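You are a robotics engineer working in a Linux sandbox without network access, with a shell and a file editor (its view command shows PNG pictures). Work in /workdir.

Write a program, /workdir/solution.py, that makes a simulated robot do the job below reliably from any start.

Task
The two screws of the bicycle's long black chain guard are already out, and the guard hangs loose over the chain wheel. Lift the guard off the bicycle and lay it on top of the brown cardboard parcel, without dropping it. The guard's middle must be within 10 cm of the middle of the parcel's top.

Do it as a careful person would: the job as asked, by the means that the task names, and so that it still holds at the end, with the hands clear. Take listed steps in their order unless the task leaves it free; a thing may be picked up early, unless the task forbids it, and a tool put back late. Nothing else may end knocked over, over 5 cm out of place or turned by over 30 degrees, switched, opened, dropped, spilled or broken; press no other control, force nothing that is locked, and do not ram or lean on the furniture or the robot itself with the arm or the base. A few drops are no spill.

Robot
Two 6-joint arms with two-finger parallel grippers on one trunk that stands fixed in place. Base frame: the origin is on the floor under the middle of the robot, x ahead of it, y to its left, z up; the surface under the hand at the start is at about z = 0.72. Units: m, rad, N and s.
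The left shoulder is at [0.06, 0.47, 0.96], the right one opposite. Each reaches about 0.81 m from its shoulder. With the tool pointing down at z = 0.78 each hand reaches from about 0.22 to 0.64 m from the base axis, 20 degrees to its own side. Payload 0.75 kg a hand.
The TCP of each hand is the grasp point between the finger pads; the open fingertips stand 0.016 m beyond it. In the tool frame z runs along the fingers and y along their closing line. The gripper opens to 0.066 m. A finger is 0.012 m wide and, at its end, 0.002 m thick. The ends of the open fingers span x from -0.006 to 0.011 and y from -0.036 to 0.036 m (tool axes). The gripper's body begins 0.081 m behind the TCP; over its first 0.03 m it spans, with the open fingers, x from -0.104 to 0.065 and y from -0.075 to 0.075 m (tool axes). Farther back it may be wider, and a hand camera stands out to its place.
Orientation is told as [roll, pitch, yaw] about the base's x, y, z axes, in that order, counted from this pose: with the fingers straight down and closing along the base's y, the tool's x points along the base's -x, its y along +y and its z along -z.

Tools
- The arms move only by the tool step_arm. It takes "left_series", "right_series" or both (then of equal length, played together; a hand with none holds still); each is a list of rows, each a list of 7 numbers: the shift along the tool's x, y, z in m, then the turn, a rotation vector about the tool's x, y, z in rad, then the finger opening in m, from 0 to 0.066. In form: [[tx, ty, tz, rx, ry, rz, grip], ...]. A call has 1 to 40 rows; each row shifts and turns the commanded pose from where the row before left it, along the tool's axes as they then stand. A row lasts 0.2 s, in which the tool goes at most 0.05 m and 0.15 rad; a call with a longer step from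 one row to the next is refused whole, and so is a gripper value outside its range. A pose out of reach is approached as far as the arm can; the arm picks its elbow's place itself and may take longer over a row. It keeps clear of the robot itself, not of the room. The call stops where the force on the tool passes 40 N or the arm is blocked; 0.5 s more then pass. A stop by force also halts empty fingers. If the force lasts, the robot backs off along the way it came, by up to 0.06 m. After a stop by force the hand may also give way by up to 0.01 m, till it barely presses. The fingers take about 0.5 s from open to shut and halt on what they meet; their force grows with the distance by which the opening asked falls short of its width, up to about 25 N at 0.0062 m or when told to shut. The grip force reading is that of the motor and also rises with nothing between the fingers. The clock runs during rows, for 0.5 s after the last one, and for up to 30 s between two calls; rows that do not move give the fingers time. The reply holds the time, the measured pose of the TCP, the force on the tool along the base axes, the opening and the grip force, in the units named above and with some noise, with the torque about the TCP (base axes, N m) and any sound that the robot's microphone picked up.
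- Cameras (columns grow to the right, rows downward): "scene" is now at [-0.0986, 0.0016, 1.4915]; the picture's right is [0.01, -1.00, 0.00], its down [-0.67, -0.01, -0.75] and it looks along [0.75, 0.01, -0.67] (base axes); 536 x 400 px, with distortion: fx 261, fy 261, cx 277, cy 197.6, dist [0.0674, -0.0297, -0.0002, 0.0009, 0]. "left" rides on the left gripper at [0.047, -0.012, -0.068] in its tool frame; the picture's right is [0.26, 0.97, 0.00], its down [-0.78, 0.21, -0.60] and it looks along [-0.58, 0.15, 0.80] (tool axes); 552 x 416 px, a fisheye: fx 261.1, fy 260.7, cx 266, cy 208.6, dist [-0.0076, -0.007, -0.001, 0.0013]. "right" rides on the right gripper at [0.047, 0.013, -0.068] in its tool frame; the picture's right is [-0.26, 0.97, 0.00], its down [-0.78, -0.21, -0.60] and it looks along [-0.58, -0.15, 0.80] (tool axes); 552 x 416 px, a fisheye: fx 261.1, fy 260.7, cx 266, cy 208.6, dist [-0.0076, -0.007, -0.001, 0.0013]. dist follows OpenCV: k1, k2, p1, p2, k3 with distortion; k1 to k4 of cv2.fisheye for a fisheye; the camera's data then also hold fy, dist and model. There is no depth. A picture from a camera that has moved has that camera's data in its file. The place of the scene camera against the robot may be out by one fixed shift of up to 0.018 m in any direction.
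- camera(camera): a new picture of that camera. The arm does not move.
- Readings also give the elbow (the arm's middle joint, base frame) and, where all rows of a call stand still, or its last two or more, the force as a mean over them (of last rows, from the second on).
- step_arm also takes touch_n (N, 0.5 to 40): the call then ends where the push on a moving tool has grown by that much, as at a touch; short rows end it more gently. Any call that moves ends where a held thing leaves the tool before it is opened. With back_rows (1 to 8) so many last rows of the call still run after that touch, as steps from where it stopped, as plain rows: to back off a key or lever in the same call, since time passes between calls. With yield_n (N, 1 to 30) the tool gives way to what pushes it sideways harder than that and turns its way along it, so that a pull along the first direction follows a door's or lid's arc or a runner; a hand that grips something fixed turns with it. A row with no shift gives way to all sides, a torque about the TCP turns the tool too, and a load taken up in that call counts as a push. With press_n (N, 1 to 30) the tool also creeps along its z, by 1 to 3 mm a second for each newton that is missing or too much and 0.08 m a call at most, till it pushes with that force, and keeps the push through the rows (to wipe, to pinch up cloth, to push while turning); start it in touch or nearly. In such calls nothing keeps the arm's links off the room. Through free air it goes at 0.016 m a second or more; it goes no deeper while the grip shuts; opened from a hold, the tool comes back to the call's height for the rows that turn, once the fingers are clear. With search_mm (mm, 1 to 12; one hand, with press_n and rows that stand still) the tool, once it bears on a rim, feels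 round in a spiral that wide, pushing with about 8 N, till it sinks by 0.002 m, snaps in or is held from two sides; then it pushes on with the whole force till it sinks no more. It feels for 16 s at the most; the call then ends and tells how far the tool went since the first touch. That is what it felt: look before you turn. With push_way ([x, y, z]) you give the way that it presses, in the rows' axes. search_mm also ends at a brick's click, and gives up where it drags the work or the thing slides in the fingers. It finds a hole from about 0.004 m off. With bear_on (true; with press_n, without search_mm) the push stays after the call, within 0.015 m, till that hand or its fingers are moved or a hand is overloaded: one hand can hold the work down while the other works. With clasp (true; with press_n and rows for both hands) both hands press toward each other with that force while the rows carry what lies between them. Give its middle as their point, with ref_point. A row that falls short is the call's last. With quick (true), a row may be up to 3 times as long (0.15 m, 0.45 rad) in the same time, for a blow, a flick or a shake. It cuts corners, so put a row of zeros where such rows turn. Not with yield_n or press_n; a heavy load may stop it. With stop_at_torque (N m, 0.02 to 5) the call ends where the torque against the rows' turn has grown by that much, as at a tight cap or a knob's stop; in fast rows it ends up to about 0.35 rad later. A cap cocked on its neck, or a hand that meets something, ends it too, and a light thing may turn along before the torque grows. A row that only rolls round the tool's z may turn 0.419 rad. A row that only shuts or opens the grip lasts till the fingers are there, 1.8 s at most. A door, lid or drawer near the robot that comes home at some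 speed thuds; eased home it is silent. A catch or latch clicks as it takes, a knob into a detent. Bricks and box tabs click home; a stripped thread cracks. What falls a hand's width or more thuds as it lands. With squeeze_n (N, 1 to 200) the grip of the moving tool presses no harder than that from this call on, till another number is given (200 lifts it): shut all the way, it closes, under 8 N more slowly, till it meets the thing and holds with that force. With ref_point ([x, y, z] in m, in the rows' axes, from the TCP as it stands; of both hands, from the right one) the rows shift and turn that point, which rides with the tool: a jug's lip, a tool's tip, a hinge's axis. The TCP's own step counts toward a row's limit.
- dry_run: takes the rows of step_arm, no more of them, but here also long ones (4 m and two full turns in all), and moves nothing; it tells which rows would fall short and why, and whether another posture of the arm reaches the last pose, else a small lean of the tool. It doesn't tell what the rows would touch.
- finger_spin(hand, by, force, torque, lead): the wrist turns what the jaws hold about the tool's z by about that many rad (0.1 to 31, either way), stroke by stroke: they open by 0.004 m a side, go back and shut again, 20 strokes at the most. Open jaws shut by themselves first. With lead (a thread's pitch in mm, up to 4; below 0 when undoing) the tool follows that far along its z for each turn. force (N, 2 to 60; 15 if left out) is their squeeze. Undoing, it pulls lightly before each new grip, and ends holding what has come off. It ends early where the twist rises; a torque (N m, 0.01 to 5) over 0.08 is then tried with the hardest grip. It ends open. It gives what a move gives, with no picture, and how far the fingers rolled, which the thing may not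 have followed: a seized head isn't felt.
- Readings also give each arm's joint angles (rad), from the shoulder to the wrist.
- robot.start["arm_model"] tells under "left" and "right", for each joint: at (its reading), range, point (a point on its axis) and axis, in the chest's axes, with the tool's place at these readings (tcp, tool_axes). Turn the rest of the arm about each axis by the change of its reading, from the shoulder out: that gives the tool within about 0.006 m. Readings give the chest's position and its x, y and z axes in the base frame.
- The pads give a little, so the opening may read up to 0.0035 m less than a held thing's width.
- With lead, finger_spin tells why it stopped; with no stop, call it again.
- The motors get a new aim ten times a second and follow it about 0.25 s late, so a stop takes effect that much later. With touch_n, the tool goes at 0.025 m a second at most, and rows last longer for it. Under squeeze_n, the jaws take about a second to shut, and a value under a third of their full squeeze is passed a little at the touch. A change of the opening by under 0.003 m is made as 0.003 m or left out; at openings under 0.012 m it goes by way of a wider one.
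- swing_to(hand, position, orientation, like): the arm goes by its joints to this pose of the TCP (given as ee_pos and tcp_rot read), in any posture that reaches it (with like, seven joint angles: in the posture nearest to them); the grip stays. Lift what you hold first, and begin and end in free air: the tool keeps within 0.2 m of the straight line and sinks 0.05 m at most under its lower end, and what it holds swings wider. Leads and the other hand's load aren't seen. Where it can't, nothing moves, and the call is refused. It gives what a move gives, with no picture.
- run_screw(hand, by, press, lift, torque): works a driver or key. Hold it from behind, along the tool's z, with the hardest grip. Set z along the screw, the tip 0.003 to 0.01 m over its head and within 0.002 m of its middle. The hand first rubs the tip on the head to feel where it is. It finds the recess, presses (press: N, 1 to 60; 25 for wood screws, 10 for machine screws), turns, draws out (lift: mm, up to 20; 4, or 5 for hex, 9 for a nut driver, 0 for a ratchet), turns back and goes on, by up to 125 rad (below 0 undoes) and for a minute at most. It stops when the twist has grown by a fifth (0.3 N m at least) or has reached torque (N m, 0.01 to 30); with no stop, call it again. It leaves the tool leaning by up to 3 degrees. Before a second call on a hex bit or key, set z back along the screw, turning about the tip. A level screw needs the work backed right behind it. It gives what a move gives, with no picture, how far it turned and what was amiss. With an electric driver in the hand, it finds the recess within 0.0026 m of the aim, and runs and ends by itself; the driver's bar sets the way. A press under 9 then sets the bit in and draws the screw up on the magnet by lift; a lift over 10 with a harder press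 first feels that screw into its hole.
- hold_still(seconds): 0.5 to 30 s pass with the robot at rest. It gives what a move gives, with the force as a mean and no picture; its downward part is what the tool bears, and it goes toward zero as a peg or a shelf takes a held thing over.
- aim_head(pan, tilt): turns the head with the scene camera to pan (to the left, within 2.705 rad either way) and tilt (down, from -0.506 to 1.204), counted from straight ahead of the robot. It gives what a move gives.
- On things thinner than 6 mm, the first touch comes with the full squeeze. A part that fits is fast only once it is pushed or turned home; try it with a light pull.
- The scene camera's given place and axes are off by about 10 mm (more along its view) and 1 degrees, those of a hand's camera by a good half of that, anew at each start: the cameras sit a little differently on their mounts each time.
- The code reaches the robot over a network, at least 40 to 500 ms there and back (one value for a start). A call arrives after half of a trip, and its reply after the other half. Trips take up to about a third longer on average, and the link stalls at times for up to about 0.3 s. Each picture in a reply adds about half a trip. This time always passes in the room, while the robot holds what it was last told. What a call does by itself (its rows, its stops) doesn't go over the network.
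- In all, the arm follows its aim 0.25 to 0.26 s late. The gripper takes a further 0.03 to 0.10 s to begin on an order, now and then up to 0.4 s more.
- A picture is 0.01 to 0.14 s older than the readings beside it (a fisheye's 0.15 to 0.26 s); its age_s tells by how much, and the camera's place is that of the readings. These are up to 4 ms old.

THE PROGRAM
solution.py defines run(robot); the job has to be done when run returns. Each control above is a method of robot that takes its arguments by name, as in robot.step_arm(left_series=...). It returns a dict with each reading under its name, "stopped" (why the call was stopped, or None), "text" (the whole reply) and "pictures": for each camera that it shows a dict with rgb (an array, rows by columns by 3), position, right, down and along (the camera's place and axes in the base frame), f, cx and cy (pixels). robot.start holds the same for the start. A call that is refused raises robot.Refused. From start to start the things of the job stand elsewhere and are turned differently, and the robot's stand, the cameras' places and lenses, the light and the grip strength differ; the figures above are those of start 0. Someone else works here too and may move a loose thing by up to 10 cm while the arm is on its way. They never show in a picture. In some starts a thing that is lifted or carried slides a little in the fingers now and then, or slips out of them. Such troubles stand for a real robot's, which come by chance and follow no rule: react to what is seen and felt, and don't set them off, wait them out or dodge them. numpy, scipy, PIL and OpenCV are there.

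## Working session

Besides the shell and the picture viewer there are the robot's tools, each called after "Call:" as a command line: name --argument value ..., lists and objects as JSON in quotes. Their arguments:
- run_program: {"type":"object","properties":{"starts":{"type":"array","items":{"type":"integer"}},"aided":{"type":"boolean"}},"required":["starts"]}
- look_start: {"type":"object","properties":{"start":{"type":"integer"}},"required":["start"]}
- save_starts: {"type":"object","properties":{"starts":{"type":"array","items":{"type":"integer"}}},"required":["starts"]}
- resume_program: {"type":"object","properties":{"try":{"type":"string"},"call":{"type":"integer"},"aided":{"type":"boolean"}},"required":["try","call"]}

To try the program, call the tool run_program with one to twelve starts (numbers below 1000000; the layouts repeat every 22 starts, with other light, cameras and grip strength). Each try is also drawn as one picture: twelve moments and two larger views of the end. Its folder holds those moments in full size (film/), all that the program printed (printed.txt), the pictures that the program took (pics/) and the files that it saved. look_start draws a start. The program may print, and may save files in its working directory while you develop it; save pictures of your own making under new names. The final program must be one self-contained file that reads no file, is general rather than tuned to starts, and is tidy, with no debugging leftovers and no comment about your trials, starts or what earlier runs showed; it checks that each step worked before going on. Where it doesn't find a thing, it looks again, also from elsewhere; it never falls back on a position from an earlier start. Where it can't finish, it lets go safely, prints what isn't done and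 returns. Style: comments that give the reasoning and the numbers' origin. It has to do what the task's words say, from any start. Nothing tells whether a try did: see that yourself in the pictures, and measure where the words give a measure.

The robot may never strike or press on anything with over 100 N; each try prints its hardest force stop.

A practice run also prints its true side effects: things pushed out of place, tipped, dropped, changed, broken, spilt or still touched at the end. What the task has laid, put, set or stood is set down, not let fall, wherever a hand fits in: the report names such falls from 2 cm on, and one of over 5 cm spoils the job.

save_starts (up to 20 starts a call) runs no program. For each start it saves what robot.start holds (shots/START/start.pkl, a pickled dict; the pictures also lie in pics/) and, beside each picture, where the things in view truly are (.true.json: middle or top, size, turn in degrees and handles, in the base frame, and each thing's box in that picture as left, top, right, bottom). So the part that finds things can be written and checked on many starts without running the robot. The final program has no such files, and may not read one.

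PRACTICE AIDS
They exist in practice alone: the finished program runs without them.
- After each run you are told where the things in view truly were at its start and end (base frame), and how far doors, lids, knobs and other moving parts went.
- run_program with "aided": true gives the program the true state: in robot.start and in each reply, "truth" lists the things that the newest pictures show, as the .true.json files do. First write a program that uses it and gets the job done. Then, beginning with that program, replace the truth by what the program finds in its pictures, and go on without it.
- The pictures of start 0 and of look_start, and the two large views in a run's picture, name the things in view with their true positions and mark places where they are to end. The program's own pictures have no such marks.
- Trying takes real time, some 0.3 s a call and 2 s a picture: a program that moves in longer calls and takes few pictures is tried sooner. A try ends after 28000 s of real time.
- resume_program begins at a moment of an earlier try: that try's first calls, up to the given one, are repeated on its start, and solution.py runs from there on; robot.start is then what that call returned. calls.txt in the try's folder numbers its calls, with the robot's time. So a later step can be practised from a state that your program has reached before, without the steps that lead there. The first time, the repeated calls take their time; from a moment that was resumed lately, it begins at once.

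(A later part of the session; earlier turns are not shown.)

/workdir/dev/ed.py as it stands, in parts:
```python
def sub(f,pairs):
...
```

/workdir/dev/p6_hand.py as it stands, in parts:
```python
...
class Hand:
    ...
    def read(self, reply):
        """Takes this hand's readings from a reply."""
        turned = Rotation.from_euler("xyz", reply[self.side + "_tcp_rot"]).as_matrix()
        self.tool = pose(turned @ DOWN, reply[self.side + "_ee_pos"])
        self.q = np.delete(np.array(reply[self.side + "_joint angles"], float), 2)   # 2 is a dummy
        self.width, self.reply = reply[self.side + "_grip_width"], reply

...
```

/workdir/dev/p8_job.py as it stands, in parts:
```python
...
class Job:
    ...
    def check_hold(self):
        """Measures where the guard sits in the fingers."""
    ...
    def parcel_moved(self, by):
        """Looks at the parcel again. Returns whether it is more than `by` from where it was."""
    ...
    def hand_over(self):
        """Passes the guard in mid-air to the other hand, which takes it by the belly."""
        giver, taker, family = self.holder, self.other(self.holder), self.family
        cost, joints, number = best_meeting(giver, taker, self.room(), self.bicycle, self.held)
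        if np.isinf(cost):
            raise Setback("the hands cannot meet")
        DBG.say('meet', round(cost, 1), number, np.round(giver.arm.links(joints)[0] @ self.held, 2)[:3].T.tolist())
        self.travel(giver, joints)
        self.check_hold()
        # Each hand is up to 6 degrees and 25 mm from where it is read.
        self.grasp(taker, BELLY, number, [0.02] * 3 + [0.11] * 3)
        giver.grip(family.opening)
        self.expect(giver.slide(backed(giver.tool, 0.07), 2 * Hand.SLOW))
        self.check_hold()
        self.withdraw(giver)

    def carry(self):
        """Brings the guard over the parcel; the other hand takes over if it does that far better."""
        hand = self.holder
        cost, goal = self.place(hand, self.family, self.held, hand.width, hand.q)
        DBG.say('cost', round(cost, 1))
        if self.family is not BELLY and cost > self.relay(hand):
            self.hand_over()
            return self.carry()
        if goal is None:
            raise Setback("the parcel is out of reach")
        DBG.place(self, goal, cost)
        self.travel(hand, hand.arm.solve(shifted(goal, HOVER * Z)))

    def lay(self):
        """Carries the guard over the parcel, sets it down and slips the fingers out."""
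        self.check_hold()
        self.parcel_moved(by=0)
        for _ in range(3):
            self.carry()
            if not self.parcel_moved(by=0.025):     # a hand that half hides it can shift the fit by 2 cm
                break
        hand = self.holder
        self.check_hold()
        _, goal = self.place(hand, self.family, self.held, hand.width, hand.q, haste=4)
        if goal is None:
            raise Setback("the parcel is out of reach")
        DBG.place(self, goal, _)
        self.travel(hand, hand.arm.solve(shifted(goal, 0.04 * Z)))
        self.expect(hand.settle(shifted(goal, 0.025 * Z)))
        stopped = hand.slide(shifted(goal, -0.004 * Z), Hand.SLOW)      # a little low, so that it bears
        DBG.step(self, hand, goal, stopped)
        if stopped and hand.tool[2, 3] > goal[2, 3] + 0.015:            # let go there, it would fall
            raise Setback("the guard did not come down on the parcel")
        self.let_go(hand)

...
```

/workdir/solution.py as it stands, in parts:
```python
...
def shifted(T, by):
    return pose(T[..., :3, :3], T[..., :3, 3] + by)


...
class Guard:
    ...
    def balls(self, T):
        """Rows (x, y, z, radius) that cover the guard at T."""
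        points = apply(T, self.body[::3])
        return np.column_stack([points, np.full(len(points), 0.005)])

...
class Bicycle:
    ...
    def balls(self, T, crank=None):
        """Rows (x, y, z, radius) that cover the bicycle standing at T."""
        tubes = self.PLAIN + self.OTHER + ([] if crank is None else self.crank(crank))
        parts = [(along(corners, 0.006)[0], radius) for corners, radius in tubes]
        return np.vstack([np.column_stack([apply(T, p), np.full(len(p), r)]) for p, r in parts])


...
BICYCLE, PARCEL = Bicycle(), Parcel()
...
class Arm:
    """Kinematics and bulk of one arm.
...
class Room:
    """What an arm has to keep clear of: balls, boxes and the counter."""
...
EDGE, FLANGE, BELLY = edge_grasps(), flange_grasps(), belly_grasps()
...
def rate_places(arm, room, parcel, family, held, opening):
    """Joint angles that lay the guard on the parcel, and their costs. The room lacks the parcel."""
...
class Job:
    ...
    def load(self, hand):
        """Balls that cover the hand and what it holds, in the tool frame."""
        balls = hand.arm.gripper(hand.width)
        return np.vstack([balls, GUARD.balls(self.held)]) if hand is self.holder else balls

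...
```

```bash
cd /workdir/dev && cat p6_hand.py p7_plan.py p3b_models.py
```

```text
# ---------------------------------------------------------------- moving a hand

class Setback(Exception):
    """A step did not work out; the job looks again and goes on from what it then sees."""


class Hand:
    """One arm with its gripper and camera, moved by joint paths that are sent as tool rows."""

    # Friction lets each joint's command swing this far (rad) before the joint turns back;
    # measured in free air. At the shoulder that is 2 cm at the tool, so it is fed forward.
    PLAY = np.array([0.004, 0.036, 0.011, 0.003, 0.006, 0.003])
    FAST, STEADY, SLOW = 0.035, 0.02, 0.005     # m per row: empty, carrying, near things
    OPEN = 0.066

    def __init__(self, robot, side):
        self.robot, self.side, self.arm = robot, side, Arm(side)
        self.read(robot.start)
        self.aim, self.opening, self.home = self.tool, self.width, self.q
        self.bias, self.slack = np.zeros(6), np.zeros(6)
        # The camera sits up to 18 mm off its stated place; the fingers in view show where.
        view = View(robot.start["pictures"][side])
        self.stated = view.place = inverse(self.tool) @ view.place
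        doubt = [0.007, 0.006, 0.008] + [0.006] * 3
        fingers, support = align(view, Fingers(self.width), np.eye(4), doubt, view.eye, (12, 8, 5, 3, 2))
        self.mount = inverse(fingers) @ self.stated if support > 0.5 else self.stated

    def read(self, reply):
        """Takes this hand's readings from a reply."""
        turned = Rotation.from_euler("xyz", reply[self.side + "_tcp_rot"]).as_matrix()
        self.tool = pose(turned @ DOWN, reply[self.side + "_ee_pos"])
        self.q = np.delete(np.array(reply[self.side + "_joint angles"], float), 2)   # 2 is a dummy
        self.width, self.reply = reply[self.side + "_grip_width"], reply

    @property
    def holds(self):
        """Whether the shut fingers have anything between them; the bare plate reads 2.7 mm."""
        return self.opening == 0 and self.width > 0.0012

    def send(self, aims, **options):
        """Commands these tool poses, a row each. Returns why the robot stopped, or None."""
        rows, at = [], self.aim
        for aim in aims:
            step = inverse(at) @ aim
            spin, shift = turn_of(step[:3, :3]), step[:3, 3]
            # A row may go 0.05 m and 0.15 rad, and a call may have 40 rows.
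            parts = int(max(np.linalg.norm(shift) / 0.049, np.linalg.norm(spin) / 0.149)) + 1
            rows += [[*map(float, shift @ turn(spin * i / parts) / parts), *map(float, spin / parts),
                      float(self.opening)] for i in range(parts)]
            at = aim
        for first in range(0, len(rows), 40):
            self.read(self.robot.step_arm(**{self.side + "_series": rows[first:first + 40]}, **options))
            if self.reply["stopped"]:
                # A stop makes the measured pose the commanded one.
                self.aim, self.bias, self.slack = self.tool, np.zeros(6), np.zeros(6)
                return self.reply["stopped"]
            if "out of reach" in self.reply["text"]:
                # A row that falls short ends the call too, and the command stays where it got to.
                self.aim = self.arm.links(self.q + self.bias + self.slack)[0]
                return "it fell short"
        self.aim = at
        return None

    def follow(self, corners, pace):
        """Runs a joint path from here, easing in and out. Returns why it stopped, or None.

        `pace` is one for the whole path, or one for the leg up to each corner.
        """
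        legs = [between(a, b, 0.01) for a, b in zip([self.q, *corners], corners)]
        path, paces = np.vstack(legs), np.repeat(np.broadcast_to(pace, len(legs)), [len(leg) for leg in legs])
        tools = self.arm.links(path)[0]
        spins = Rotation.from_matrix(np.swapaxes(tools[:-1, :3, :3], 1, 2) @ tools[1:, :3, :3]).magnitude()
        # A turn counts as the sweep of the guard's ends, 0.25 m from the fingers.
        steps = np.maximum(np.linalg.norm(np.diff(tools[:, :3, 3], axis=0), axis=1), 0.25 * spins)
        run = np.r_[0, np.cumsum(steps / paces[1:] + 1e-9)]
        ticks = np.arange(int(run[-1]) + 2 + 2 * (steps.sum() > 0.04))
        speed = np.minimum(np.minimum(ticks + 1, ticks[::-1] + 1) / 3, 1)
        marks = np.cumsum(speed) * run[-1] / speed.sum()
        aims, last = [], self.q
        for q in np.column_stack([np.interp(marks, run, joint) for joint in path.T]):
            sense = np.clip((q - last) / 0.002, -1, 1)
            self.slack = np.clip(self.slack + sense * self.PLAY, -self.PLAY / 2, self.PLAY / 2)
            aims.append(self.arm.links(q + self.bias + self.slack)[0])
            last = q
        stopped = self.send(aims)
        if not stopped:
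            # What is left is sag under the load. The cap is worth 11 N with the arm stretched
            # and 25 N with it folded (the shoulder yields about 0.01 rad per N m).
            self.bias = np.clip(self.bias + 0.8 * (last - self.q), -0.07, 0.07)
        return stopped

    def slide(self, goal, pace):
        """Moves the tool straight to a pose. Returns why it stopped, or None."""
        for attempt in range(4):
            start, step = self.tool, inverse(self.tool) @ goal
            shares = np.linspace(0, 1, int(np.linalg.norm(step[:3, 3]) / 0.02) + 2)[1:, None]
            steps = shares * np.r_[step[:3, 3], turn_of(step[:3, :3])]
            way = self.arm.solve(nudged(start, steps, np.zeros(3)))
            if np.isnan(way).any() or np.abs(np.diff([self.q, *way], axis=0)).max() > 1.0:
                return "out of reach"
            stopped = self.follow(way, self.SLOW / 2 if attempt else pace)
            if not self.dragged(stopped, start, attempt):
                break
        return stopped

    def dragged(self, stopped, start, attempt):
        """Whether a stop may be due to friction, which alone reads as up to 40 N in some postures.

        If so, a slower attempt gets farther; against an obstacle it does not.
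        """
        gained = np.linalg.norm(self.tool[:3, 3] - start[:3, 3])
        return bool(stopped) and "force" in stopped and (attempt == 0 or gained > 0.004)

    def settle(self, goal, within=0.002):
        """Like slide, and repeated for as long as that brings the readings nearer."""
        before = np.inf
        while True:
            stopped = self.slide(goal, self.SLOW)
            short = np.linalg.norm(self.tool[:3, 3] - goal[:3, 3])
            if stopped or not within < short < 0.75 * before:
                return stopped
            before = short

    def grip(self, opening, squeeze=200):
        """Opens or shuts the fingers; four still rows (0.8 s) give them time."""
        self.opening = opening
        return self.send([self.aim] * 4, squeeze_n=squeeze)

    def look(self):
        """A hand-camera picture, placed by the calibrated mount, with the fingers masked."""
        self.read(self.robot.hold_still(seconds=0.5))       # the picture is up to 0.26 s old
        view = View(self.robot.camera(camera=self.side)["pictures"][self.side])
        view.place = self.tool @ self.mount
        for part in Fingers(self.width).hulls():
            view.hide(apply(self.tool, part), 5)
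        return view


# ---------------------------------------------------------------- choosing grasps and places

def fingers_at(tip, way, line):
    """Both tool poses whose fingers end at `tip`, point this way and close along this line."""
    # The middle of the fingers' ends lies at x = 0.003, z = 0.017 in the tool frame.
    return [pose(axes(way, side * np.asarray(line)), tip) @ pose(position=[-0.003, 0, -0.017])
            for side in (1, -1)]


class Grasps:
    """A family of grasps in the guard's frame. Rows: cost, tools before and after closing."""

    def __init__(self, openings, widths, hinge, slants, side, looks, rows):
        self.opening, self.release = openings           # going in and going out
        self.widths = widths                            # the fingers' range once they hold
        # The guard is laid face down, at one of these slants on the edge that is away from the
        # hand. That edge, its hinge when let go, is the line y = hinge[0] - hinge[1] * x.
        self.hinge = np.array([0, hinge[0], Guard.FACE])
        self.rests = pose(about(X, np.radians(180 + np.array(slants))) @ about(Z, hinge[1]))
        costs, before, after = zip(*rows)
        self.costs, self.tools = np.repeat(costs, len(before[0])), np.concatenate(before)
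        self.held = inverse(np.concatenate(after))
        # On its way in the tool stops to look, (aside, back) by so much: seen from one side of the
        # closing line, the part between the fingers is not edge on.
        line = self.tools[:, :3, 1] * np.sign(self.tools[:, :3, 1] @ side)[:, None]
        self.looks = np.stack([backed(shifted(self.tools, aside * line), back) for aside, back in looks])


def edge_grasps():
    """One finger on the face and one on the flange's rim, from the flange's side.

    On the bicycle the best room for the inner finger is at x = 0.04, between the chain stay
    and the chain wheel, and only with the hand tilted well off the chain. The camera has to
    look towards the nose: the plain tail does not show where along the guard the hand is.
    """
    def flat(lean):
        return np.array([np.sin(lean), -np.cos(lean), 0])

    def row(cost, x, lean, way, line, swung):
        # The inner finger passes the rim at 7 mm and reaches 17 mm beyond it.
        depth = 0.017 / np.cos(lean) ** 0.3
        tip = [x, Guard.TOP, Guard.RIM] + axes(way, line) @ [0, -0.022, depth]
        return (cost, fingers_at(tip, way, line)[:1],
                fingers_at([x, Guard.TOP, 0] + depth * flat(lean), flat(swung), -Z)[:1])

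    rows = []
    for tilt, lean in product(np.radians([22, 25, 29, 33]), np.radians(np.arange(-60, 41, 4))):
        rows.append(row(((tilt - 0.44) / 0.15) ** 2 + ((lean - 0.2) / 0.8) ** 2, 0.04, lean,
                        np.cos(tilt) * flat(lean) - np.sin(tilt) * Z,
                        -np.cos(tilt) * Z - np.sin(tilt) * np.minimum(flat(lean), 0), lean))
    # A last resort for an arm that comes from far ahead: over the top of the chain wheel. So far
    # from its middle the guard swings in the fingers, until its flange lies along them.
    tilted = about(X, np.radians(34))
    for lean in np.radians([-56, -50, -44]):
        rows.append(row(10, 0.13, lean, tilted @ flat(lean), -tilted @ Z, np.radians(-80)))
    return Grasps((0.058, 0.066), (0.024, 0.053), (-0.0064, 0.148), [-25, -32, -39, -46],
                  Z, [(0.06, 0.1), (0, 0.055), (0, 0.022)], rows)


def flange_grasps():
    """The flange pinched from the hollow side, 20 of its 30 mm deep."""
    rows = []
    for x in np.arange(-0.02, 0.08, 0.015):
        for lean in np.radians(np.arange(-48, 49, 12)):
            tools = fingers_at([x, Guard.TOP - 0.001, Guard.RIM + 0.02], [np.tan(lean), 0, 1], Y)
            rows.append((((x - Guard.WEIGHT[0]) / 0.05) ** 2 + (lean / 0.9) ** 2, tools, tools))
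    return Grasps((0.034, 0.034), (0.0012, 0.008), (Guard.TOP, 0), [0],
                  Y, [(0.045, 0.11), (0, 0.04)], rows)


def belly_grasps():
    """The plate pinched from its free edge, opposite a hand with the edge grasp.

    In mid-air the fingers go on square and 27 mm deep. Face up on the counter the plate is only
    30 mm above it: the hand has to dip 38 degrees, and gets 20 mm between its fingers.
    """
    rows, edge = [], np.array([Guard.WEIGHT[0], -0.013, Guard.FACE])
    for dip, depth, aside in ((0, 0.027, 0), (np.radians(38), 0.02, 0.006)):
        dipped = pose(about(X, -dip), edge) @ pose(position=aside * Z - edge)
        for lean in np.radians(np.arange(-40, 41, 10)):
            tools = fingers_at(edge + depth * Y, [np.tan(lean), 1, 0], Z)[:1]
            rows.append(((lean / 0.7) ** 2 + dip, dipped @ tools, tools))
    return Grasps((0.04, 0.04), (0.0012, 0.02), (Guard.TOP, 0), [30, 40, 50],
                  Z, [(0.1, 0.1), (0.025, 0.05)], rows)


EDGE, FLANGE, BELLY = edge_grasps(), flange_grasps(), belly_grasps()
HOVER = 0.06                        # height over the parcel at which the carrying ends


def tight(gap, least, ample):
    """A cost for clearance: none from `ample` on, 2 at `least`, and endless below that."""
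    return np.where(gap < least, np.inf, 2 * np.clip((ample - gap) / (ample - least), 0, 1) ** 2)


def effort(start, joints):
    """A cost for the way between two postures."""
    return 0.2 * np.nan_to_num(np.abs(joints - start).sum(-1), nan=np.inf)


def unhooking(guard, bicycle):
    """Shifts of the hand that take the guard off the bicycle, counted from the grasp.

    The plate hangs behind the crank arm, and pulled outward it would only turn the crank: so
    it rises in its own plane first. The front bracket holds the nose down until the guard has
    slid some 18 mm forward.
    """
    ahead, up, away = bicycle[:3, 0], unit(Z - guard[2, 2] * guard[:3, 2]), -bicycle[:3, 1]
    steps = [[3, 32, -1], [16, 42, 2], [19, 55, 8], [19, 68, 14], [19, 68, 35], [19, 68, 60]]
    return np.array(steps) / 1000 @ [ahead, up, away]


def rate_way_in(arm, room, stages, least, ample):
    """The cost of going through these stages (a stack of tool poses each) without a stumble."""
    q = arm.solve(stages)
    smooth = np.abs(np.diff(q, axis=0)).max((0, -1)) < 0.9
    q[:, ~smooth] = np.nan
    return 2 * arm.strain(q).max(0) + tight(room.clearance(arm, q, Arm.BODY).min(0), least, ample)


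def resting_poses(family, held, opening):
    """Poses of the guard, in the parcel's frame, at which it or a finger just meets the top.

    It goes face down: face up it would perch on its rim, with the nose hanging below the top.
    The cost is mainly the distance from the middle, and how far the guard still has to sink.
    """
    points = np.vstack([GUARD.body, apply(inverse(held), np.vstack(Fingers(opening).hulls()))])

    def lowest(poses):
        at = apply(poses, points)
        return np.where((np.abs(at[..., :2]) < Parcel.HALF).all(-1), at[..., 2], 1).min(1)

    spots = np.arange(-0.06, 0.061, 0.02)
    yaws = np.radians(np.arange(0, 360, 12))
    T = np.concatenate([standing(spots, spots, yaws, rest) for rest in family.rests])
    T[:, 2, 3] = -in_parts(lowest, T)
    weight = apply(T, Guard.WEIGHT)
    middle = apply(T, family.hinge) - family.hinge[1] * unit(T[:, :3, 1] * [1, 1, 0])
    off = np.linalg.norm(middle[:, :2], axis=1)
    good = (off < 0.061) & (np.abs(weight) < [*Parcel.HALF - 0.04, 0.032]).all(1)
    return T[good], ((off / 0.04) ** 2 + (weight[:, 2] / 0.025) ** 2 + 0.5 * T[:, 1, 0] ** 2)[good]


def leaving(tool, family, width):
    """Three tool poses on the way out from a guard that has been laid down: open, half, clear.

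    Held from the side, the guard lies on the lower pad, which would drag it along. So that finger
    stays put while the other opens; then it tips up to 50 degrees and sinks to the box, so that
    the guard's edge slides down it as it draws away.
    """
    if family is FLANGE:
        return np.stack([tool, backed(tool, 0.02), backed(tool, 0.05)])
    up = tool[..., :3, 1] * np.sign(tool[..., 2:3, 1])
    tip = apply(tool, np.array([0.003, 0, 0.017])) - width / 2 * up
    opened = shifted(tool, (family.release - width) / 2 * up)
    R = turn(unit(np.cross(Z, up)) * (np.radians(50) - np.arccos(up[..., 2:])))
    tipped = pose(R, tip - (R @ tip[..., None])[..., 0]) @ opened
    fingers = np.vstack(Fingers(family.release).hulls())
    lowest = apply(tipped, fingers[fingers[:, 2] > -0.05])[..., 2:].min(-2)    # their roots overhang
    tipped = shifted(tipped, (TABLE + Parcel.HEIGHT - 0.007 - lowest) * Z)
    return np.stack([opened, tipped, shifted(tipped, 0.004 * Z - 0.035 * unit(up * [1, 1, 0]))])


def rate_places(arm, room, parcel, family, held, opening):
    """Joint angles that lay the guard on the parcel, and their costs. The room lacks the parcel."""
    poses, costs = resting_poses(family, held, opening)
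    tools = parcel @ poses @ inverse(held)
    q = arm.solve(np.concatenate([[shifted(tools, HOVER * Z), tools], leaving(tools, family, opening)]))
    body = (box_gap(apply(tools, Arm.BODY[:, :3]), *PARCEL.box(parcel)) - Arm.BODY[:, 3]).min(1)
    costs = costs + 2 * arm.strain(q).max(0) + tight(body, 0, 0.015)
    good = np.isfinite(costs) & (np.abs(np.diff(q, axis=0)).max((0, 2)) < 0.9)
    gap = np.minimum(room.clearance(arm, q[:2, good], np.vstack([Arm.BODY, GUARD.balls(held)])).min(0),
                     room.clearance(arm, q[-1, good], Arm.BODY))
    return q[1, good], costs[good] + 2 * tight(gap, -0.005, 0.045)


def best_meeting(giver, taker, room, bicycle, held):
    """Where to pass the guard in mid-air: (cost, the giver's joints, the taker's grasp)."""
    chance, count = np.random.default_rng(0), 12000
    guards = pose(Rotation.random(count, chance).as_matrix(),
                  chance.uniform([0.25, -0.25, 1.0], [0.5, 0.25, 1.35], (count, 3)))
    tools = guards @ inverse(held)
    q = giver.arm.solve(np.stack([tools, backed(tools, 0.07)]))
    # Over the counter, which ends some 0.4 m from the bicycle, rather than over the floor.
    outside = np.maximum(-apply(inverse(bicycle), guards[:, :3, 3])[:, 1] - 0.27, 0)
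    costs = 2 * giver.arm.strain(q).max(0) + effort(giver.q, q[0]) + (outside / 0.1) ** 2
    good = np.argsort(costs)[:600]
    gap = room.clearance(giver.arm, q[0, good], np.vstack([Arm.BODY, GUARD.balls(held)]))
    square = np.abs(BELLY.tools[:, 2, 2]) < 0.01
    stages = guards[good, None] @ np.stack([*BELLY.looks, BELLY.tools])[:, None, square]
    costs = ((costs[good] + tight(gap, 0.035, 0.08))[:, None] + BELLY.costs[square]
             + effort(taker.q, taker.arm.solve(stages[-1]))
             + rate_way_in(taker.arm, room, stages, 0.035, 0.08))
    best, number = np.unravel_index(costs.argmin(), costs.shape)
    return costs.min(), q[0, good[best]], number


def arc(centre, axis, radius, first=0, last=360):
    """Corners of an upright ring; angles in degrees, counted upward from the forward side."""
    ahead = unit(np.cross(axis, Z))
    angles = np.radians(np.linspace(first, last, round((last - first) / 10) + 1))[:, None]
    return centre + radius * (np.cos(angles) * ahead + np.sin(angles) * np.cross(ahead, unit(axis)))


class Bicycle:
    """The bicycle on its stand as tubes (corners, radius), measured in rectified pictures.

    Its frame lies on the floor under the crank axle: x forward, y to the rider's left, z up.
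    """

    REAR, CRANK, FRONT = np.array([[-0.5, 0, 1.112], [0, 0, 1.058], [0.618, -0.04, 1.063]])
    STEERED = [0.61, 0.75, 0.27]                # the front axle
    # Unscrewed, the guard drops onto the crank's boss: tail 25 degrees down, top leaning out.
    HANGING = pose(axes([0.094, -0.957, -0.276], [-0.409, -0.289, 0.866]), [-0.126, -0.057, 1.022])
    PEDAL = np.radians(221)                     # where the crank then points: back and down
    PLAIN = [(arc(REAR, Y, 0.327, 195, 345), 0.022),            # rear tyre
             (arc(REAR, Y, 0.338, 0, 180), 0.033),              # and with its mudguard
             (arc(FRONT, STEERED, 0.327, 170, 390), 0.021),     # front tyre
             ([[-0.04, 0, 1.16], [-0.24, 0, 1.68]], 0.015),     # seat tube
             ([[0.09, 0, 1.145], [0.39, 0, 1.43]], 0.015),      # down tube
             ([[-0.48, -0.055, 1.14], [-0.22, -0.02, 1.55]], 0.009)]    # seat stay
    OTHER = [(arc(FRONT, STEERED, 0.34, 30, 170), 0.033),       # front mudguard
             ([[0.09, 0, 1.145], CRANK, [-0.04, 0, 1.16]], 0.018),
             ([[0.618, -0.04, 1.063], [0.52, -0.03, 1.17], [0.42, 0, 1.39]], 0.055),    # fork
             ([[0.42, 0, 1.39], [0.28, 0, 1.72]], 0.035),       # head tube
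             ([[0.33, 0, 1.6], [-0.22, 0, 1.62]], 0.016),       # top tube
             ([[0.28, 0, 1.72], [0.17, -0.16, 1.7], [0, -0.07, 1.63]], 0.04),   # handlebar
             ([[-0.87, -0.06, 1.52], [-0.27, -0.06, 1.52]], 0.02),      # rack
             ([[-0.6, -0.07, 1.52], [-0.5, -0.07, 1.112]], 0.01),
             ([[-0.5, -0.085, 1.11], [-0.5, 0.085, 1.11]], 0.04),       # rear hub
             ([[-0.51, -0.08, 1.1], [-0.54, -0.08, 1.09]], 0.018),      # the stand's catch
             ([[-0.5, -0.073, 1.11], [-0.463, -0.133, 0.73], [-0.463, 0.133, 0.73]], 0.012),   # stand
             ([[0, -0.025, 1.058], [-0.15, -0.032, 1.078], [-0.5, -0.055, 1.112]], 0.011),
             ([[-0.24, -0.04, 1.1], [-0.24, -0.078, 1.115]], 0.009),    # the guard's rear bracket
             ([[0, -0.047, 1.154], [-0.5, -0.047, 1.15]], 0.006),       # chain
             ([[0, -0.047, 0.96], [-0.5, -0.047, 1.07]], 0.006),
             (arc(CRANK - 0.047 * Y, Y, 0.096), 0.006),                 # chain wheel
             (arc(CRANK - 0.047 * Y, Y, 0.05), 0.006),
             ([[0, -0.08, 1.058], CRANK], 0.018),
             (arc(REAR, Y, 0.23), 0.02), (arc(REAR, Y, 0.13), 0.03),    # spokes
             (arc(FRONT, STEERED, 0.23), 0.02), (arc(FRONT, STEERED, 0.13), 0.03)]

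    def __init__(self):
        self.tubes = [(*along(corners, 0.004), radius) for corners, radius in self.PLAIN]
        self.spine = np.vstack([points[::8] for points, _, _ in self.tubes])

    def edges(self, eye):
        """Both silhouettes of the tubes that stand out plainly."""
        strips = []
        for points, ahead, radius in self.tubes:
            out = unit(np.cross(ahead, eye - points))
            strips += [np.stack([points + s * radius * out, ahead, s * out], 1) for s in (1, -1)]
        return np.concatenate(strips)

    def misfit(self, view, poses):
        return view.bright(apply(poses, self.spine))

    def crank(self, angle):
        """The right crank, 0.178 m long, and its pedal, which hangs level."""
        end = self.CRANK + 0.178 * np.array([np.cos(angle), 0, np.sin(angle)])
        return [([self.CRANK - 0.085 * Y, end - 0.09 * Y], 0.009),
                (end + [[-0.023, -0.12, 0], [-0.023, -0.19, 0], [0.023, -0.19, 0], [0.023, -0.12, 0]], 0.018)]

    def balls(self, T, crank=None):
        """Rows (x, y, z, radius) that cover the bicycle standing at T."""
        tubes = self.PLAIN + self.OTHER + ([] if crank is None else self.crank(crank))
        parts = [(along(corners, 0.006)[0], radius) for corners, radius in tubes]
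        return np.vstack([np.column_stack([apply(T, p), np.full(len(p), r)]) for p, r in parts])


class Parcel:
    """The cardboard box, 0.30 x 0.22 x 0.15 m, about the middle of its top."""

    HALF, HEIGHT = np.array([0.15, 0.11]), 0.15

    def __init__(self):
        ring = np.array([[1, 1], [-1, 1], [-1, -1], [1, -1]]) * self.HALF
        self.top = np.column_stack([ring, np.zeros(4)])
        self.corners = np.vstack([self.top, self.top - self.HEIGHT * Z])

    def box(self, T):
        return shifted(T, -self.HEIGHT / 2 * T[:3, 2]), np.r_[self.HALF, self.HEIGHT / 2]

    def edges(self, eye):
        """The top's four edges, and the foot and outer uprights of the sides in sight."""
        ends = list(zip(self.top, np.roll(self.top, -1, 0)))
        normals = [unit(a + b) for a, b in ends]
        seen = [(eye - a) @ n > 0 for (a, _), n in zip(ends, normals)]
        down, strips = -self.HEIGHT * Z, []
        for i, ((a, b), normal) in enumerate(zip(ends, normals)):
            strips.append(edge_strip([a, b], Z if seen[i] else normal, 0.003))
            if seen[i]:
                strips.append(edge_strip([a + down, b + down], -Z, 0.003))
                strips += [edge_strip([c, c + down], unit(c - d), 0.003) for c, d, hidden in
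                           ((a, b, not seen[i - 1]), (b, a, not seen[(i + 1) % 4])) if hidden]
        return np.concatenate(strips)

    def misfit(self, view, poses):
        """Cardboard has to lie just inside the top's edges, and none well outside the box."""
        inner = along(np.vstack([self.top, self.top[:1]]) * 0.88, 0.04)[0]
        cells = view.cell(view.project(apply(poses, inner)))
        return 0.5 * ((1 - view.cardboard[cells]) * view.usable[cells]).mean(-1)


GUARD, LIT_GUARD = Guard(), Guard(lit=True)
HELD_GUARD, SHINY_GUARD = Guard(dark=False), Guard(lit=True, dark=False)
BICYCLE, PARCEL = Bicycle(), Parcel()
```

```bash
cd /workdir && cat runs/137_start1134/dbg.txt | cut -c1-230 | head -120; cat dev/dbgrun.py
```

```text
[0] survey [ 568   82 1030] [ 440 -135] s2.00 z-0.29 cr221
crank 221
pick left E 45 [3.3 3.5 4.  4.3 4.9]
[1] see 0.82 8,112,86
[2] see 0.84 18,107,104
[3] see 0.80 29,93,29
[4] see 0.79 38,68,13
 in [ 0 -1  0] [0 0 0] w58
#22 grip
shut 0.0415
roll 12.0 10.0 [0.3 0.4 0.6 0.9 1.2 1.6]
 [1 3 5] [0 0 0] w35
 [-5 -5  1] [ 0  0 -1] w32
 [ 1 -1  1] [-1  1  1] w30
 [ 1  1 -6] [0 1 0] w30
 [  1  -3 -12] [1 0 0] w30
 [-1 -1 11] [0 0 0] w30
 [1 1 4] [-1  0  0] w30
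 [0 0 2] [0 0 0] w30
 [0 1 1] [0 0 0] w30
#34 lay
[5] hold 0.56 44,56,1 z23,-97,6
[6] parcel 1.00 [ 0.426 -0.147  0.87 ] tilt0
cost 5.8
#38 hand_over
meet 2.3 3 [[0.73, 0.03, 0.69], [-0.09, 0.99, 0.06], [-0.68, -0.11, 0.72], [0.32, -0.15, 1.13]]
[7] hold 0.88 47,56,1 z22,-98,-2
[8] see 0.91 39,-92,113
[9] see 0.90 50,-99,117
[10] see 0.86 42,-50,43
 in [-7  5  8] [ 1 -1  1] w40
shut 0.0071
  ! t130 n4 rt e12 p[ 344  -94 1170] q[1.0, 0.33, 1.52, 2.45, 0.54, -1.58] f[ 2 -2  0]
[11] hold 0.47 31,-1,17 z-84,54,-2
cost 2.7
place c2.7 at[ 0 20 42] roll140 yaw156
[12] parcel 1.00 [ 0.524 -0.207  0.87 ] tilt0
cost 1.7
place c1.7 at[ 0  0 42] roll140 yaw132
[13] parcel 1.00 [0.521 0.026 0.87 ] tilt0
cost inf
SETBACK the parcel is out of reach
#68 lay
[14] hold 0.87 32,11,16 z-65,75,-4
[15] parcel 1.00 [0.522 0.026 0.87 ] tilt0
cost inf
SETBACK the parcel is out of reach
#73 lay
[16] hold 0.92 32,11,16 z-65,75,-5
[17] parcel 1.00 [0.522 0.026 0.87 ] tilt0
cost inf
SETBACK the parcel is out of reach
#78 lay
[18] hold 0.91 32,10,16 z-65,75,-5
[19] parcel 1.00 [0.522 0.026 0.87 ] tilt0
cost inf
SETBACK the parcel is out of reach
#83 lay
[20] hold 0.91 32,10,16 z-65,76,-5
[21] parcel 1.00 [0.522 0.026 0.87 ] tilt0
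cost inf
SETBACK the parcel is out of reach
#88 lay
[22] hold 0.90 32,10,16 z-65,76,-5
[23] parcel 1.00 [0.522 0.026 0.87 ] tilt0
cost inf
SETBACK the parcel is out of reach
#93 lay
[24] hold 0.89 32,10,16 z-65,76,-5
[25] parcel 1.00 [0.522 0.027 0.87 ] tilt0
cost inf
SETBACK the parcel is out of reach
#98 lay
[26] hold 0.90 32,10,16 z-65,76,-5
[27] parcel 1.00 [0.522 0.027 0.87 ] tilt0
cost inf
SETBACK the parcel is out of reach
#103 lay
[28] hold 0.89 32,10,16 z-65,76,-5
[29] parcel 1.00 [0.522 0.027 0.87 ] tilt0
cost inf
SETBACK the parcel is out of reach
#108 lay
[30] hold 0.89 32,10,16 z-65,76,-5
[31] parcel 1.00 [0.522 0.027 0.87 ] tilt0
cost inf
SETBACK the parcel is out of reach
  ! t283 n24 row 13 F e145 p[ 506 -223  878] q[0.2, 0.56, 1.66, 1.14, 1.03, 2.39] f[-5  0 -4]
import pickle
def note(*a):
    with open('dbg.txt','a') as f: print(*a,file=f)
class DBG:
    LOG=[];ROUNDS=8
    @staticmethod
    def survey(job,v,score):
        DBG.LOG.append(('survey',v.lens,v.place,v.usable,job.guard,'guard'));pickle.dump(DBG.LOG,open('log.pkl','wb'))
        note(f'[{len(DBG.LOG)-1}] survey',np.round(1000*job.guard[:3,3]).astype(int),np.round(1000*job.parcel[:2,3]).astype(int),f's{score:.2f} z{job.guard[2,2]:.2f} cr{np.degrees(job.crank):.0f}')
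    @staticmethod
    def say(*a): note(*[str(x)[:110] for x in a])
    @staticmethod
    def fit(tag,hand,v,N,s,m='guard'):
        DBG.LOG.append((tag,v.lens,v.place,v.usable,N,m));pickle.dump(DBG.LOG,open('log.pkl','wb'))
        o=f'[{len(DBG.LOG)-1}] {tag} {s:.2f}'
        if m!='parcel' and hand:
            I=inverse(hand.tool)@N;T=inverse(I)
            o+=f' '+','.join(f'{1000*x:.0f}' for x in T[:3,3])+(' z'+','.join(f'{100*x:.0f}' for x in T[:3,2]) if tag=='hold' else '')
        else: o+=f' {np.round(N[:3,3],3)} tilt{np.degrees(np.arccos(min(N[2,2],1))):.0f}'
        note(o)
    @staticmethod
    def place(job,T,c):
        g=inverse(job.parcel)@T@job.held;note(f'place c{c:.1f} at{np.round(1000*g[:3,3]).astype(int)} roll{np.degrees(np.arccos(np.clip(g[2,2],-1,1))):.0f} yaw{np.degrees(np.arctan2(g[1,0],g[0,0])):.0f}')
    @staticmethod
    def truth(job):
        if 'truth' in job.robot.start:
            g={t['name']:t for t in job.robot.camera(camera='scene')['truth']}.get('chain guard',{});note('   truth',g.get('centre'),g.get('yaw'),g.get('tilt'),g.get('foot_top_z'))
    @staticmethod
    def variant(V):
        import os,re
        k=int(re.findall(r'start(\d+)',os.getcwd())[-1])//22;return V[k%len(V)]
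    @staticmethod
    def step(job,hand,goal,stopped):
        o=f" {stopped[:60] if stopped else ''}{np.round(1000*(hand.tool[:3,3]-goal[:3,3])).astype(int)} {np.round(np.degrees(turn_of(hand.tool[:3,:3]@goal[:3,:3].T))).astype(int)} w{hand.width*1000:.0f}"
        if 'truth' in job.robot.start:
            t={t['name']:t for t in job.robot.camera(camera='scene')['truth']};g=t.get('chain guard')
            if g: o+=f" {np.round(1000*np.array(g['centre'])).astype(int)} {g['yaw']:.0f} {g['tilt']} {g['foot_top_z']} cr{t.get('pedal crank',{}).get('now')}"
        note(o)
    @staticmethod
    def way(arm,room,load,path,band,spare,margin):
        f=lambda p:'/'.join(f'{1000*x:.0f}' for x in np.percentile(room.clearance(arm,p,load),[0,15,50]))
        if margin<.03 or spare<-.005: note(f'way m{margin} {f(path)} -> {f(band)} sp{1000*spare:.0f}')
_send=Hand.send
def _s(self,aims,**o):
    r=_send(self,aims,**o);e=np.linalg.norm(self.tool[:3,3]-aims[-1][:3,3])
    if r or e>.06:
        t=self.reply['text'];f=self.reply[self.side+'_contact_force']
        note(f"  ! t{self.reply['t']:.0f} n{len(aims)} {(r or '')[11:17]}{' F' if r and 'force' in r else (r or '')[28:60]} e{1000*e:.0f} p{np.round(1000*self.tool[:3,3]).astype(int)} q{np.round(self.q,2).tolist()} f{np.round(f).astype(int)}",)
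    return r
Hand.send=_s
class Counting:
    def __init__(s,r): s.r=r;s.n=0;s.start=r.start;s.Refused=r.Refused
    def __getattr__(s,k):
        def f(**a):
            s.n+=1;return getattr(s.r,k)(**a)
        return f
SNAPS=[];JOB=[]
def snap(tag):
    j=JOB[0];F=[EDGE,FLANGE,BELLY,None]
    SNAPS.append(dict(tag=tag,call=j.robot.n,hands=[{k:getattr(h,k) for k in 'aim opening home bias slack mount stated'.split()} for h in j.hands],
        job={k:getattr(j,k) for k in 'bicycle parcel guard crank held offset'.split()},family=F.index(j.family),holder=j.hands.index(j.holder) if j.holder else None,
        before=j.before and (j.before.lens,j.before.place,j.before.usable),args=ARGS[:]))
    pickle.dump(SNAPS,open('snaps.pkl','wb'));note(f'#{j.robot.n} {tag}')
ARGS=[]
def _wrap(cls,name,when=lambda *a,**k:True):
    f=getattr(cls,name)
    def g(self,*a,**k):
        if name=='grasp': ARGS[:]=[self.hands.index(a[0]),[EDGE,FLANGE,BELLY,None].index(a[1]),a[2]]
        elif when(*a,**k): snap(name)
        return f(self,*a,**k)
    setattr(cls,name,g)
_wrap(Hand,'grip',lambda o,s=200:o==0 and s<100);_wrap(Job,'hand_over');_wrap(Job,'lay');_wrap(Job,'grasp')
_init=Job.__init__
def _i(self,robot): JOB[:]=[self];_init(self,Counting(robot))
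Job.__init__=_i
def restore(robot,run,call):
    s=[s for s in pickle.load(open(f'/workdir/runs/{run}/snaps.pkl','rb')) if s['call']==call][0];F=[EDGE,FLANGE,BELLY,None]
    j=Job.__new__(Job);JOB[:]=[j];j.robot=Counting(robot);j.hands=[];rep=robot.hold_still(seconds=.5) if 'left_ee_pos' not in robot.start else robot.start
    for side,d in zip(HANDS,s['hands']):
        h=Hand.__new__(Hand);h.robot,h.side,h.arm=j.robot,side,Arm(side);h.__dict__.update(d);h.read(rep);j.hands.append(h)
    j.__dict__.update(s['job']);j.family=F[s['family']];j.holder=None if s['holder'] is None else j.hands[s['holder']];j.before=None;j.tried=[]
    if s['before']: j.before=View(s['before'][0]);j.before.place,j.before.usable=s['before'][1:]
    a=s['args'];return j,(a and (j.hands[a[0]],F[a[1]],a[2]))
```

```bash
cd /workdir/dev && grep -n "def align_turned" -A22 p2_view.py; grep -n "def align(" -A50 p2_view.py; cat ed.py mk.sh; cat dep.py
```

```text
244:def align_turned(view, model, T, doubt, pivot, axis):
245-    """Like align, for a thing that may also have swung far about an axis (its own frame)."""
246-    seen, support = align(view, model, T, doubt, pivot)
247-    if support > 0.7:
248-        return seen, support
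249-    starts = [nudged(T, np.r_[0, 0, 0, angle * axis], pivot) for angle in np.arange(-0.9, 1, 0.3)]
250-    fits = [align(view, model, start, 2 * np.asarray(doubt), pivot, swarm=800) for start in starts]
251-    other = max(fits, key=lambda fit: fit[1])
252-    return other if other[1] > support + 0.1 else (seen, support)
253-
199:def align(view, model, T, doubt, pivot=np.zeros(3), spreads=(8, 5, 3, 2), swarm=2500):
200-    """Moves a model from about T until its outline lies on the picture's edges.
201-
202-    `doubt` holds the standard deviations of T (shift, turn about pivot; own axes). A swarm
203-    of poses is narrowed on ever sharper edge maps, which gets past the bicycle's many false
204-    edges; least squares then gives the last fraction of a pixel. Returns the pose and the
205-    share of the outline that edges bear out.
206-    """
207-    doubt, pivot = np.asarray(doubt, float), np.asarray(pivot, float)
208-    prior = np.diag(doubt ** -2.0)
209-    chance = np.random.default_rng(0)
210-    steps = chance.normal(size=(3 * swarm, 6)) * doubt
211-    steps[0] = 0
212-    best = steps[0]
213-    for spread in np.repeat(spreads, 2):
214-        now = nudged(T, best, pivot)
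215-        edges = thinned(view, model.edges(apply(inverse(now), view.eye)), now, 110)
216-        if len(edges) < 12:
217-            return T, 0.0
218-        _, normal, lever = leverage(view, edges, now, pivot)
219-        poses = nudged(T, steps, pivot)
220-        merit = sampled(view, view.field(spread), poses, edges[:, 0], bin_of(normal))
221-        merit -= in_parts(partial(model.misfit, view), poses) + 0.004 * ((steps / doubt) ** 2).sum(1)
222-        leaders = steps[np.argsort(-merit)[:swarm // 40]]
223-        best = leaders[0]
224-        # Offspring scatter such that their outlines move by about the present spread.
225-        scatter = np.linalg.inv(lever.T @ lever / len(lever) / (0.4 * spread) ** 2 + 4 * prior)
226-        steps = np.vstack([leaders, np.repeat(leaders, 40, 0)
227-                           + chance.normal(size=(40 * len(leaders), 6)) @ np.linalg.cholesky(scatter).T])
228-    for reach in (4, 3, 3, 2, 2, 2):
229-        now = nudged(T, best, pivot)
230-        edges = thinned(view, model.edges(apply(inverse(now), view.eye)), now, 250)
231-        if len(edges) < 12:
232-            return T, 0.0
233-        at, normal, lever = leverage(view, edges, now, pivot)
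234-        offset, weight = nearest_edges(view, at, normal, reach)
235-        # Neighbouring points err together, so each counts as if it were 3 px uncertain.
236-        trust = lever.T * weight / (1 + (2 * offset / reach) ** 2) / 3.0 ** 2
237-        best = best + np.linalg.solve(trust @ lever + prior, trust @ offset - prior @ best)
238-    # A short piece of outline fits almost anywhere; the guard's is 180 px or more from the head
239-    # and 420 px or more from a hand.
240-    length = 6 * len(np.unique(np.round(at / 6), axis=0)) / (420 if view.fisheye else 180)
241-    return nudged(T, best, pivot), np.mean((weight > 0.25) & (np.abs(offset) < 1.5)) * min(length, 1)
242-
243-
244-def align_turned(view, model, T, doubt, pivot, axis):
245-    """Like align, for a thing that may also have swung far about an axis (its own frame)."""
246-    seen, support = align(view, model, T, doubt, pivot)
247-    if support > 0.7:
248-        return seen, support
249-    starts = [nudged(T, np.r_[0, 0, 0, angle * axis], pivot) for angle in np.arange(-0.9, 1, 0.3)]
def sub(f,pairs):
    s=open(f).read()
    for a,b in pairs:
        if isinstance(a,tuple):
            i=s.index(a[0]);j=s.index(a[1],i) if a[1] else len(s);s=s[:i]+b+s[j:]
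        else:
            assert a in s,(f,a);s=s.replace(a,b)
    open(f,'w').write(s)
cd /workdir/dev; cat p1_geom.py p2_view.py p3_models.py p3b_models.py p4_arm.py p5_find.py p6_hand.py p7_plan.py p8_job.py "$@" > ../solution.py
import glob,re,sys,numpy as np
for f in sorted(glob.glob(f'/workdir/runs/{sys.argv[1]}_*/dbg.txt')):
    t=open(f).read().split('\n');o=[];first=False
    for l in t:
        if l.startswith('pick'): fam=l.split()[1:4];first=True;o.append(''.join([fam[0][0],fam[1],fam[2]]))
        if l.startswith('roll'): o.append(l[5:])
        if l.startswith('SETBACK'): o.append(l[:40])
        if l.startswith('  !') and ' F ' in l: o.append('F')
        m=re.match(r'\[\d+\] hold (\S+) (-?\d+),(-?\d+),(-?\d+) z(\S+)',l)
        if m and first and fam[1]=='E':
            first=False;z=np.array(list(map(int,m[5].split(','))))/100;o.append(f'depth {55.5-(int(m[3])+17*z[1]):.0f} ({m[1]})')
    s=int(f.split('start')[1].split('/')[0]);print(s,s%22,*o)
```

```bash
cd /workdir && ls runs/137_start1134 | head -20; sed -n 36,62p runs/137_start1134/calls.txt | cut -c1-200; grep -h "^shut 0.00\|^shut 0.01" runs/*/dbg.txt | awk '{print int($2*1000+0.5)}' | sort -n | uniq -c
```

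```text
calls.txt
dbg.txt
film
film.png
log.pkl
pics
printed.txt
snaps.pkl
solution.py
36 76.4 s camera
37 80.6 s aim_head
38 80.9 s camera
39 94.0 s step_arm
40 95.4 s hold_still
41 95.7 s camera
42 98.4 s step_arm
43 102.5 s step_arm
44 103.9 s hold_still
45 104.2 s camera
46 108.6 s step_arm
47 110.0 s hold_still
48 110.3 s camera
49 117.0 s step_arm
50 118.4 s hold_still
51 118.8 s camera
52 124.2 s step_arm
53 125.9 s step_arm
54 128.0 s step_arm
55 130.1 s step_arm
56 133.2 s step_arm
57 134.5 s hold_still
58 134.9 s camera
59 145.7 s step_arm
60 177.2 s step_arm
61 183.0 s step_arm
62 184.3 s aim_head
     67 3
      1 7
      1 20
```

```bash
cd /workdir/dev && cat > e1.py <<'EOF'
from ed import sub
sub('p8_job.py',[
('''        """Brings the guard over the parcel; the other hand takes over if it does that far better."""
        hand = self.holder
''','''        """Brings the guard over the parcel; the other hand takes over if it does that far better."""
        self.check_hold()       # a guard that has swung in the fingers would sweep the parcel aside
        hand = self.holder
'''),
('''        self.check_hold()
        self.parcel_moved(by=0)
''','''        self.parcel_moved(by=0)
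'''),
])
EOF
PYTHONPATH=. python3 e1.py; sh mk.sh dbgrun.py
cd /workdir; python3 - <<'EOF'
import glob,re,pickle,numpy as np
# which layouts hand over, who takes, and where the parcel stands
seen={}
for f in sorted(glob.glob('runs/1[0-3]*_*/dbg.txt')):
    t=open(f).read()
    s=int(f.split('start')[1].split('/')[0])
    m=re.search(r'pick (\w+) (\w)',t)
    if not m: continue
    ps=re.findall(r'parcel 1.00 \[([^\]]*)\]',t)
    ps=[np.round(np.array(list(map(float,p.split())))[:2],2).tolist() for p in ps]
    seen.setdefault(s%22,[]).append((s,m[1][0],'H' if 'meet' in t else '-',ps[0] if ps else None,ps[-1] if ps else None))
for k in sorted(seen): print(k,seen[k][-3:])
EOF
```

```text
0 [(704, 'l', '-', [0.41, -0.07], [0.42, -0.07])]
2 [(728, 'l', '-', [0.49, -0.03], [0.49, -0.03])]
3 [(619, 'l', 'H', [0.53, -0.1], [0.53, -0.1]), (861, 'l', 'H', [0.51, -0.11], [0.51, -0.11]), (883, 'l', 'H', [0.55, -0.1], [0.55, -0.1])]
4 [(290, 'l', 'H', [0.46, -0.12], [0.46, -0.12]), (752, 'l', 'H', [0.46, -0.11], [0.46, -0.11])]
5 [(137, 'r', '-', [0.4, -0.17], [0.4, -0.17]), (863, 'r', '-', [0.4, -0.17], [0.4, -0.17]), (885, 'r', '-', [0.4, -0.17], [0.4, -0.17])]
6 [(600, 'l', '-', [0.47, -0.12], [0.47, -0.12]), (600, 'l', '-', [0.47, -0.13], [0.47, -0.13]), (1106, 'l', '-', [0.43, -0.14], [0.43, -0.14])]
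7 [(843, 'l', 'H', [0.7, -0.16], [0.7, -0.16]), (865, 'l', 'H', [0.69, -0.14], [0.69, -0.14]), (887, 'l', 'H', [0.7, -0.14], [0.7, -0.14])]
8 [(954, 'r', '-', [0.59, -0.22], [0.59, -0.22]), (976, 'r', '-', [0.57, -0.22], [0.57, -0.22]), (998, 'r', '-', [0.6, -0.23], [0.6, -0.23])]
9 [(53, 'l', 'H', [0.57, -0.08], [0.57, -0.08]), (9, 'l', 'H', [0.57, -0.08], [0.57, -0.08]), (889, 'l', '-', [0.56, -0.08], [0.56, -0.08])]
10 [(54, 'l', '-', [0.46, -0.06], [0.46, -0.06]), (736, 'l', '-', [0.46, -0.07], [0.46, -0.07]), (1132, 'l', '-', [0.44, -0.07], [0.44, -0.07])]
11 [(1133, 'l', '-', [0.45, -0.12], [0.46, -0.12])]
12 [(1112, 'l', 'H', [0.43, -0.15], [0.43, -0.15]), (1134, 'l', 'H', [0.43, -0.15], [0.52, 0.03])]
13 [(893, 'l', '-', [0.53, -0.08], [0.53, -0.08]), (1135, 'l', 'H', [0.52, -0.08], [0.52, -0.08])]
14 [(1136, 'l', '-', [0.4, -0.13], [0.4, -0.13])]
15 [(1115, 'l', '-', [0.46, 0.04], [0.46, 0.04]), (1137, 'l', '-', [0.46, 0.04], [0.46, 0.04])]
16 [(500, 'l', '-', [0.39, 0.04], [0.38, 0.04]), (1138, 'l', '-', [0.39, 0.04], [0.38, 0.04])]
17 [(1139, 'l', 'H', [0.57, -0.22], [0.57, -0.22])]
18 [(1140, 'l', 'H', [0.48, -0.24], [0.49, -0.24])]
19 [(877, 'l', 'H', [0.49, -0.24], [0.49, -0.24]), (1141, 'l', 'H', [0.49, -0.25], [0.49, -0.25])]
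20 [(614, 'l', 'H', [0.55, -0.08], [0.55, -0.08]), (636, 'l', 'H', [0.55, -0.08], [0.55, -0.08]), (1142, 'l', 'H', [0.54, -0.09], [0.55, -0.09])]
```

```bash
cd /workdir && cat > dev/reachmap.py <<'EOF'
import sys,pickle,numpy as np
sys.path.insert(0,'/workdir')
from solution import *
from multiprocessing import Pool
def job(a):
    run,x,y=a
    s=[s for s in pickle.load(open(f'/workdir/runs/{run}/snaps.pkl','rb')) if s['tag']=='hand_over'][0]['job']
    room=Room(BICYCLE.balls(s['bicycle'],s['crank']),[])
    P=shifted(s['parcel'],[x,y,0])
    j,c=rate_places(Arm('right'),room,P,BELLY,BELLY.held[BELLY.costs.argmin()],0.003)
    return c.min() if len(c) else np.inf
if __name__=='__main__':
    for run in ['137_start1134','137_start1135','137_start1139','137_start1140','137_start1141','137_start1142']:
        g=[(run,0,0)]+[(run,0.1*np.cos(a),0.1*np.sin(a)) for a in np.radians(np.arange(0,360,45))]
        with Pool(4) as p: print(run,np.round(p.map(job,g),1))
EOF
nproc; time python3 dev/reachmap.py
```

```text
2
137_start1134 [1.8 2.7 4.  4.2 0.9 0.6 0.7 0.8 1.8]
137_start1135 [0.8 1.8 2.5 1.4 0.7 1.  0.9 1.  0.9]
137_start1139 [0.9 2.3 1.7 1.2 0.8 0.5 0.5 0.5 1.4]
137_start1140 [0.6 1.1 1.  1.  0.6 0.5 0.5 0.5 0.6]
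137_start1141 [0.5 1.  1.2 1.4 0.7 0.5 0.5 0.5 0.7]
137_start1142 [1.  2.6 3.4 2.1 0.9 0.9 0.8 0.9 1.3]
real	0m15.700s
user	0m23.615s
sys	0m1.959s
```

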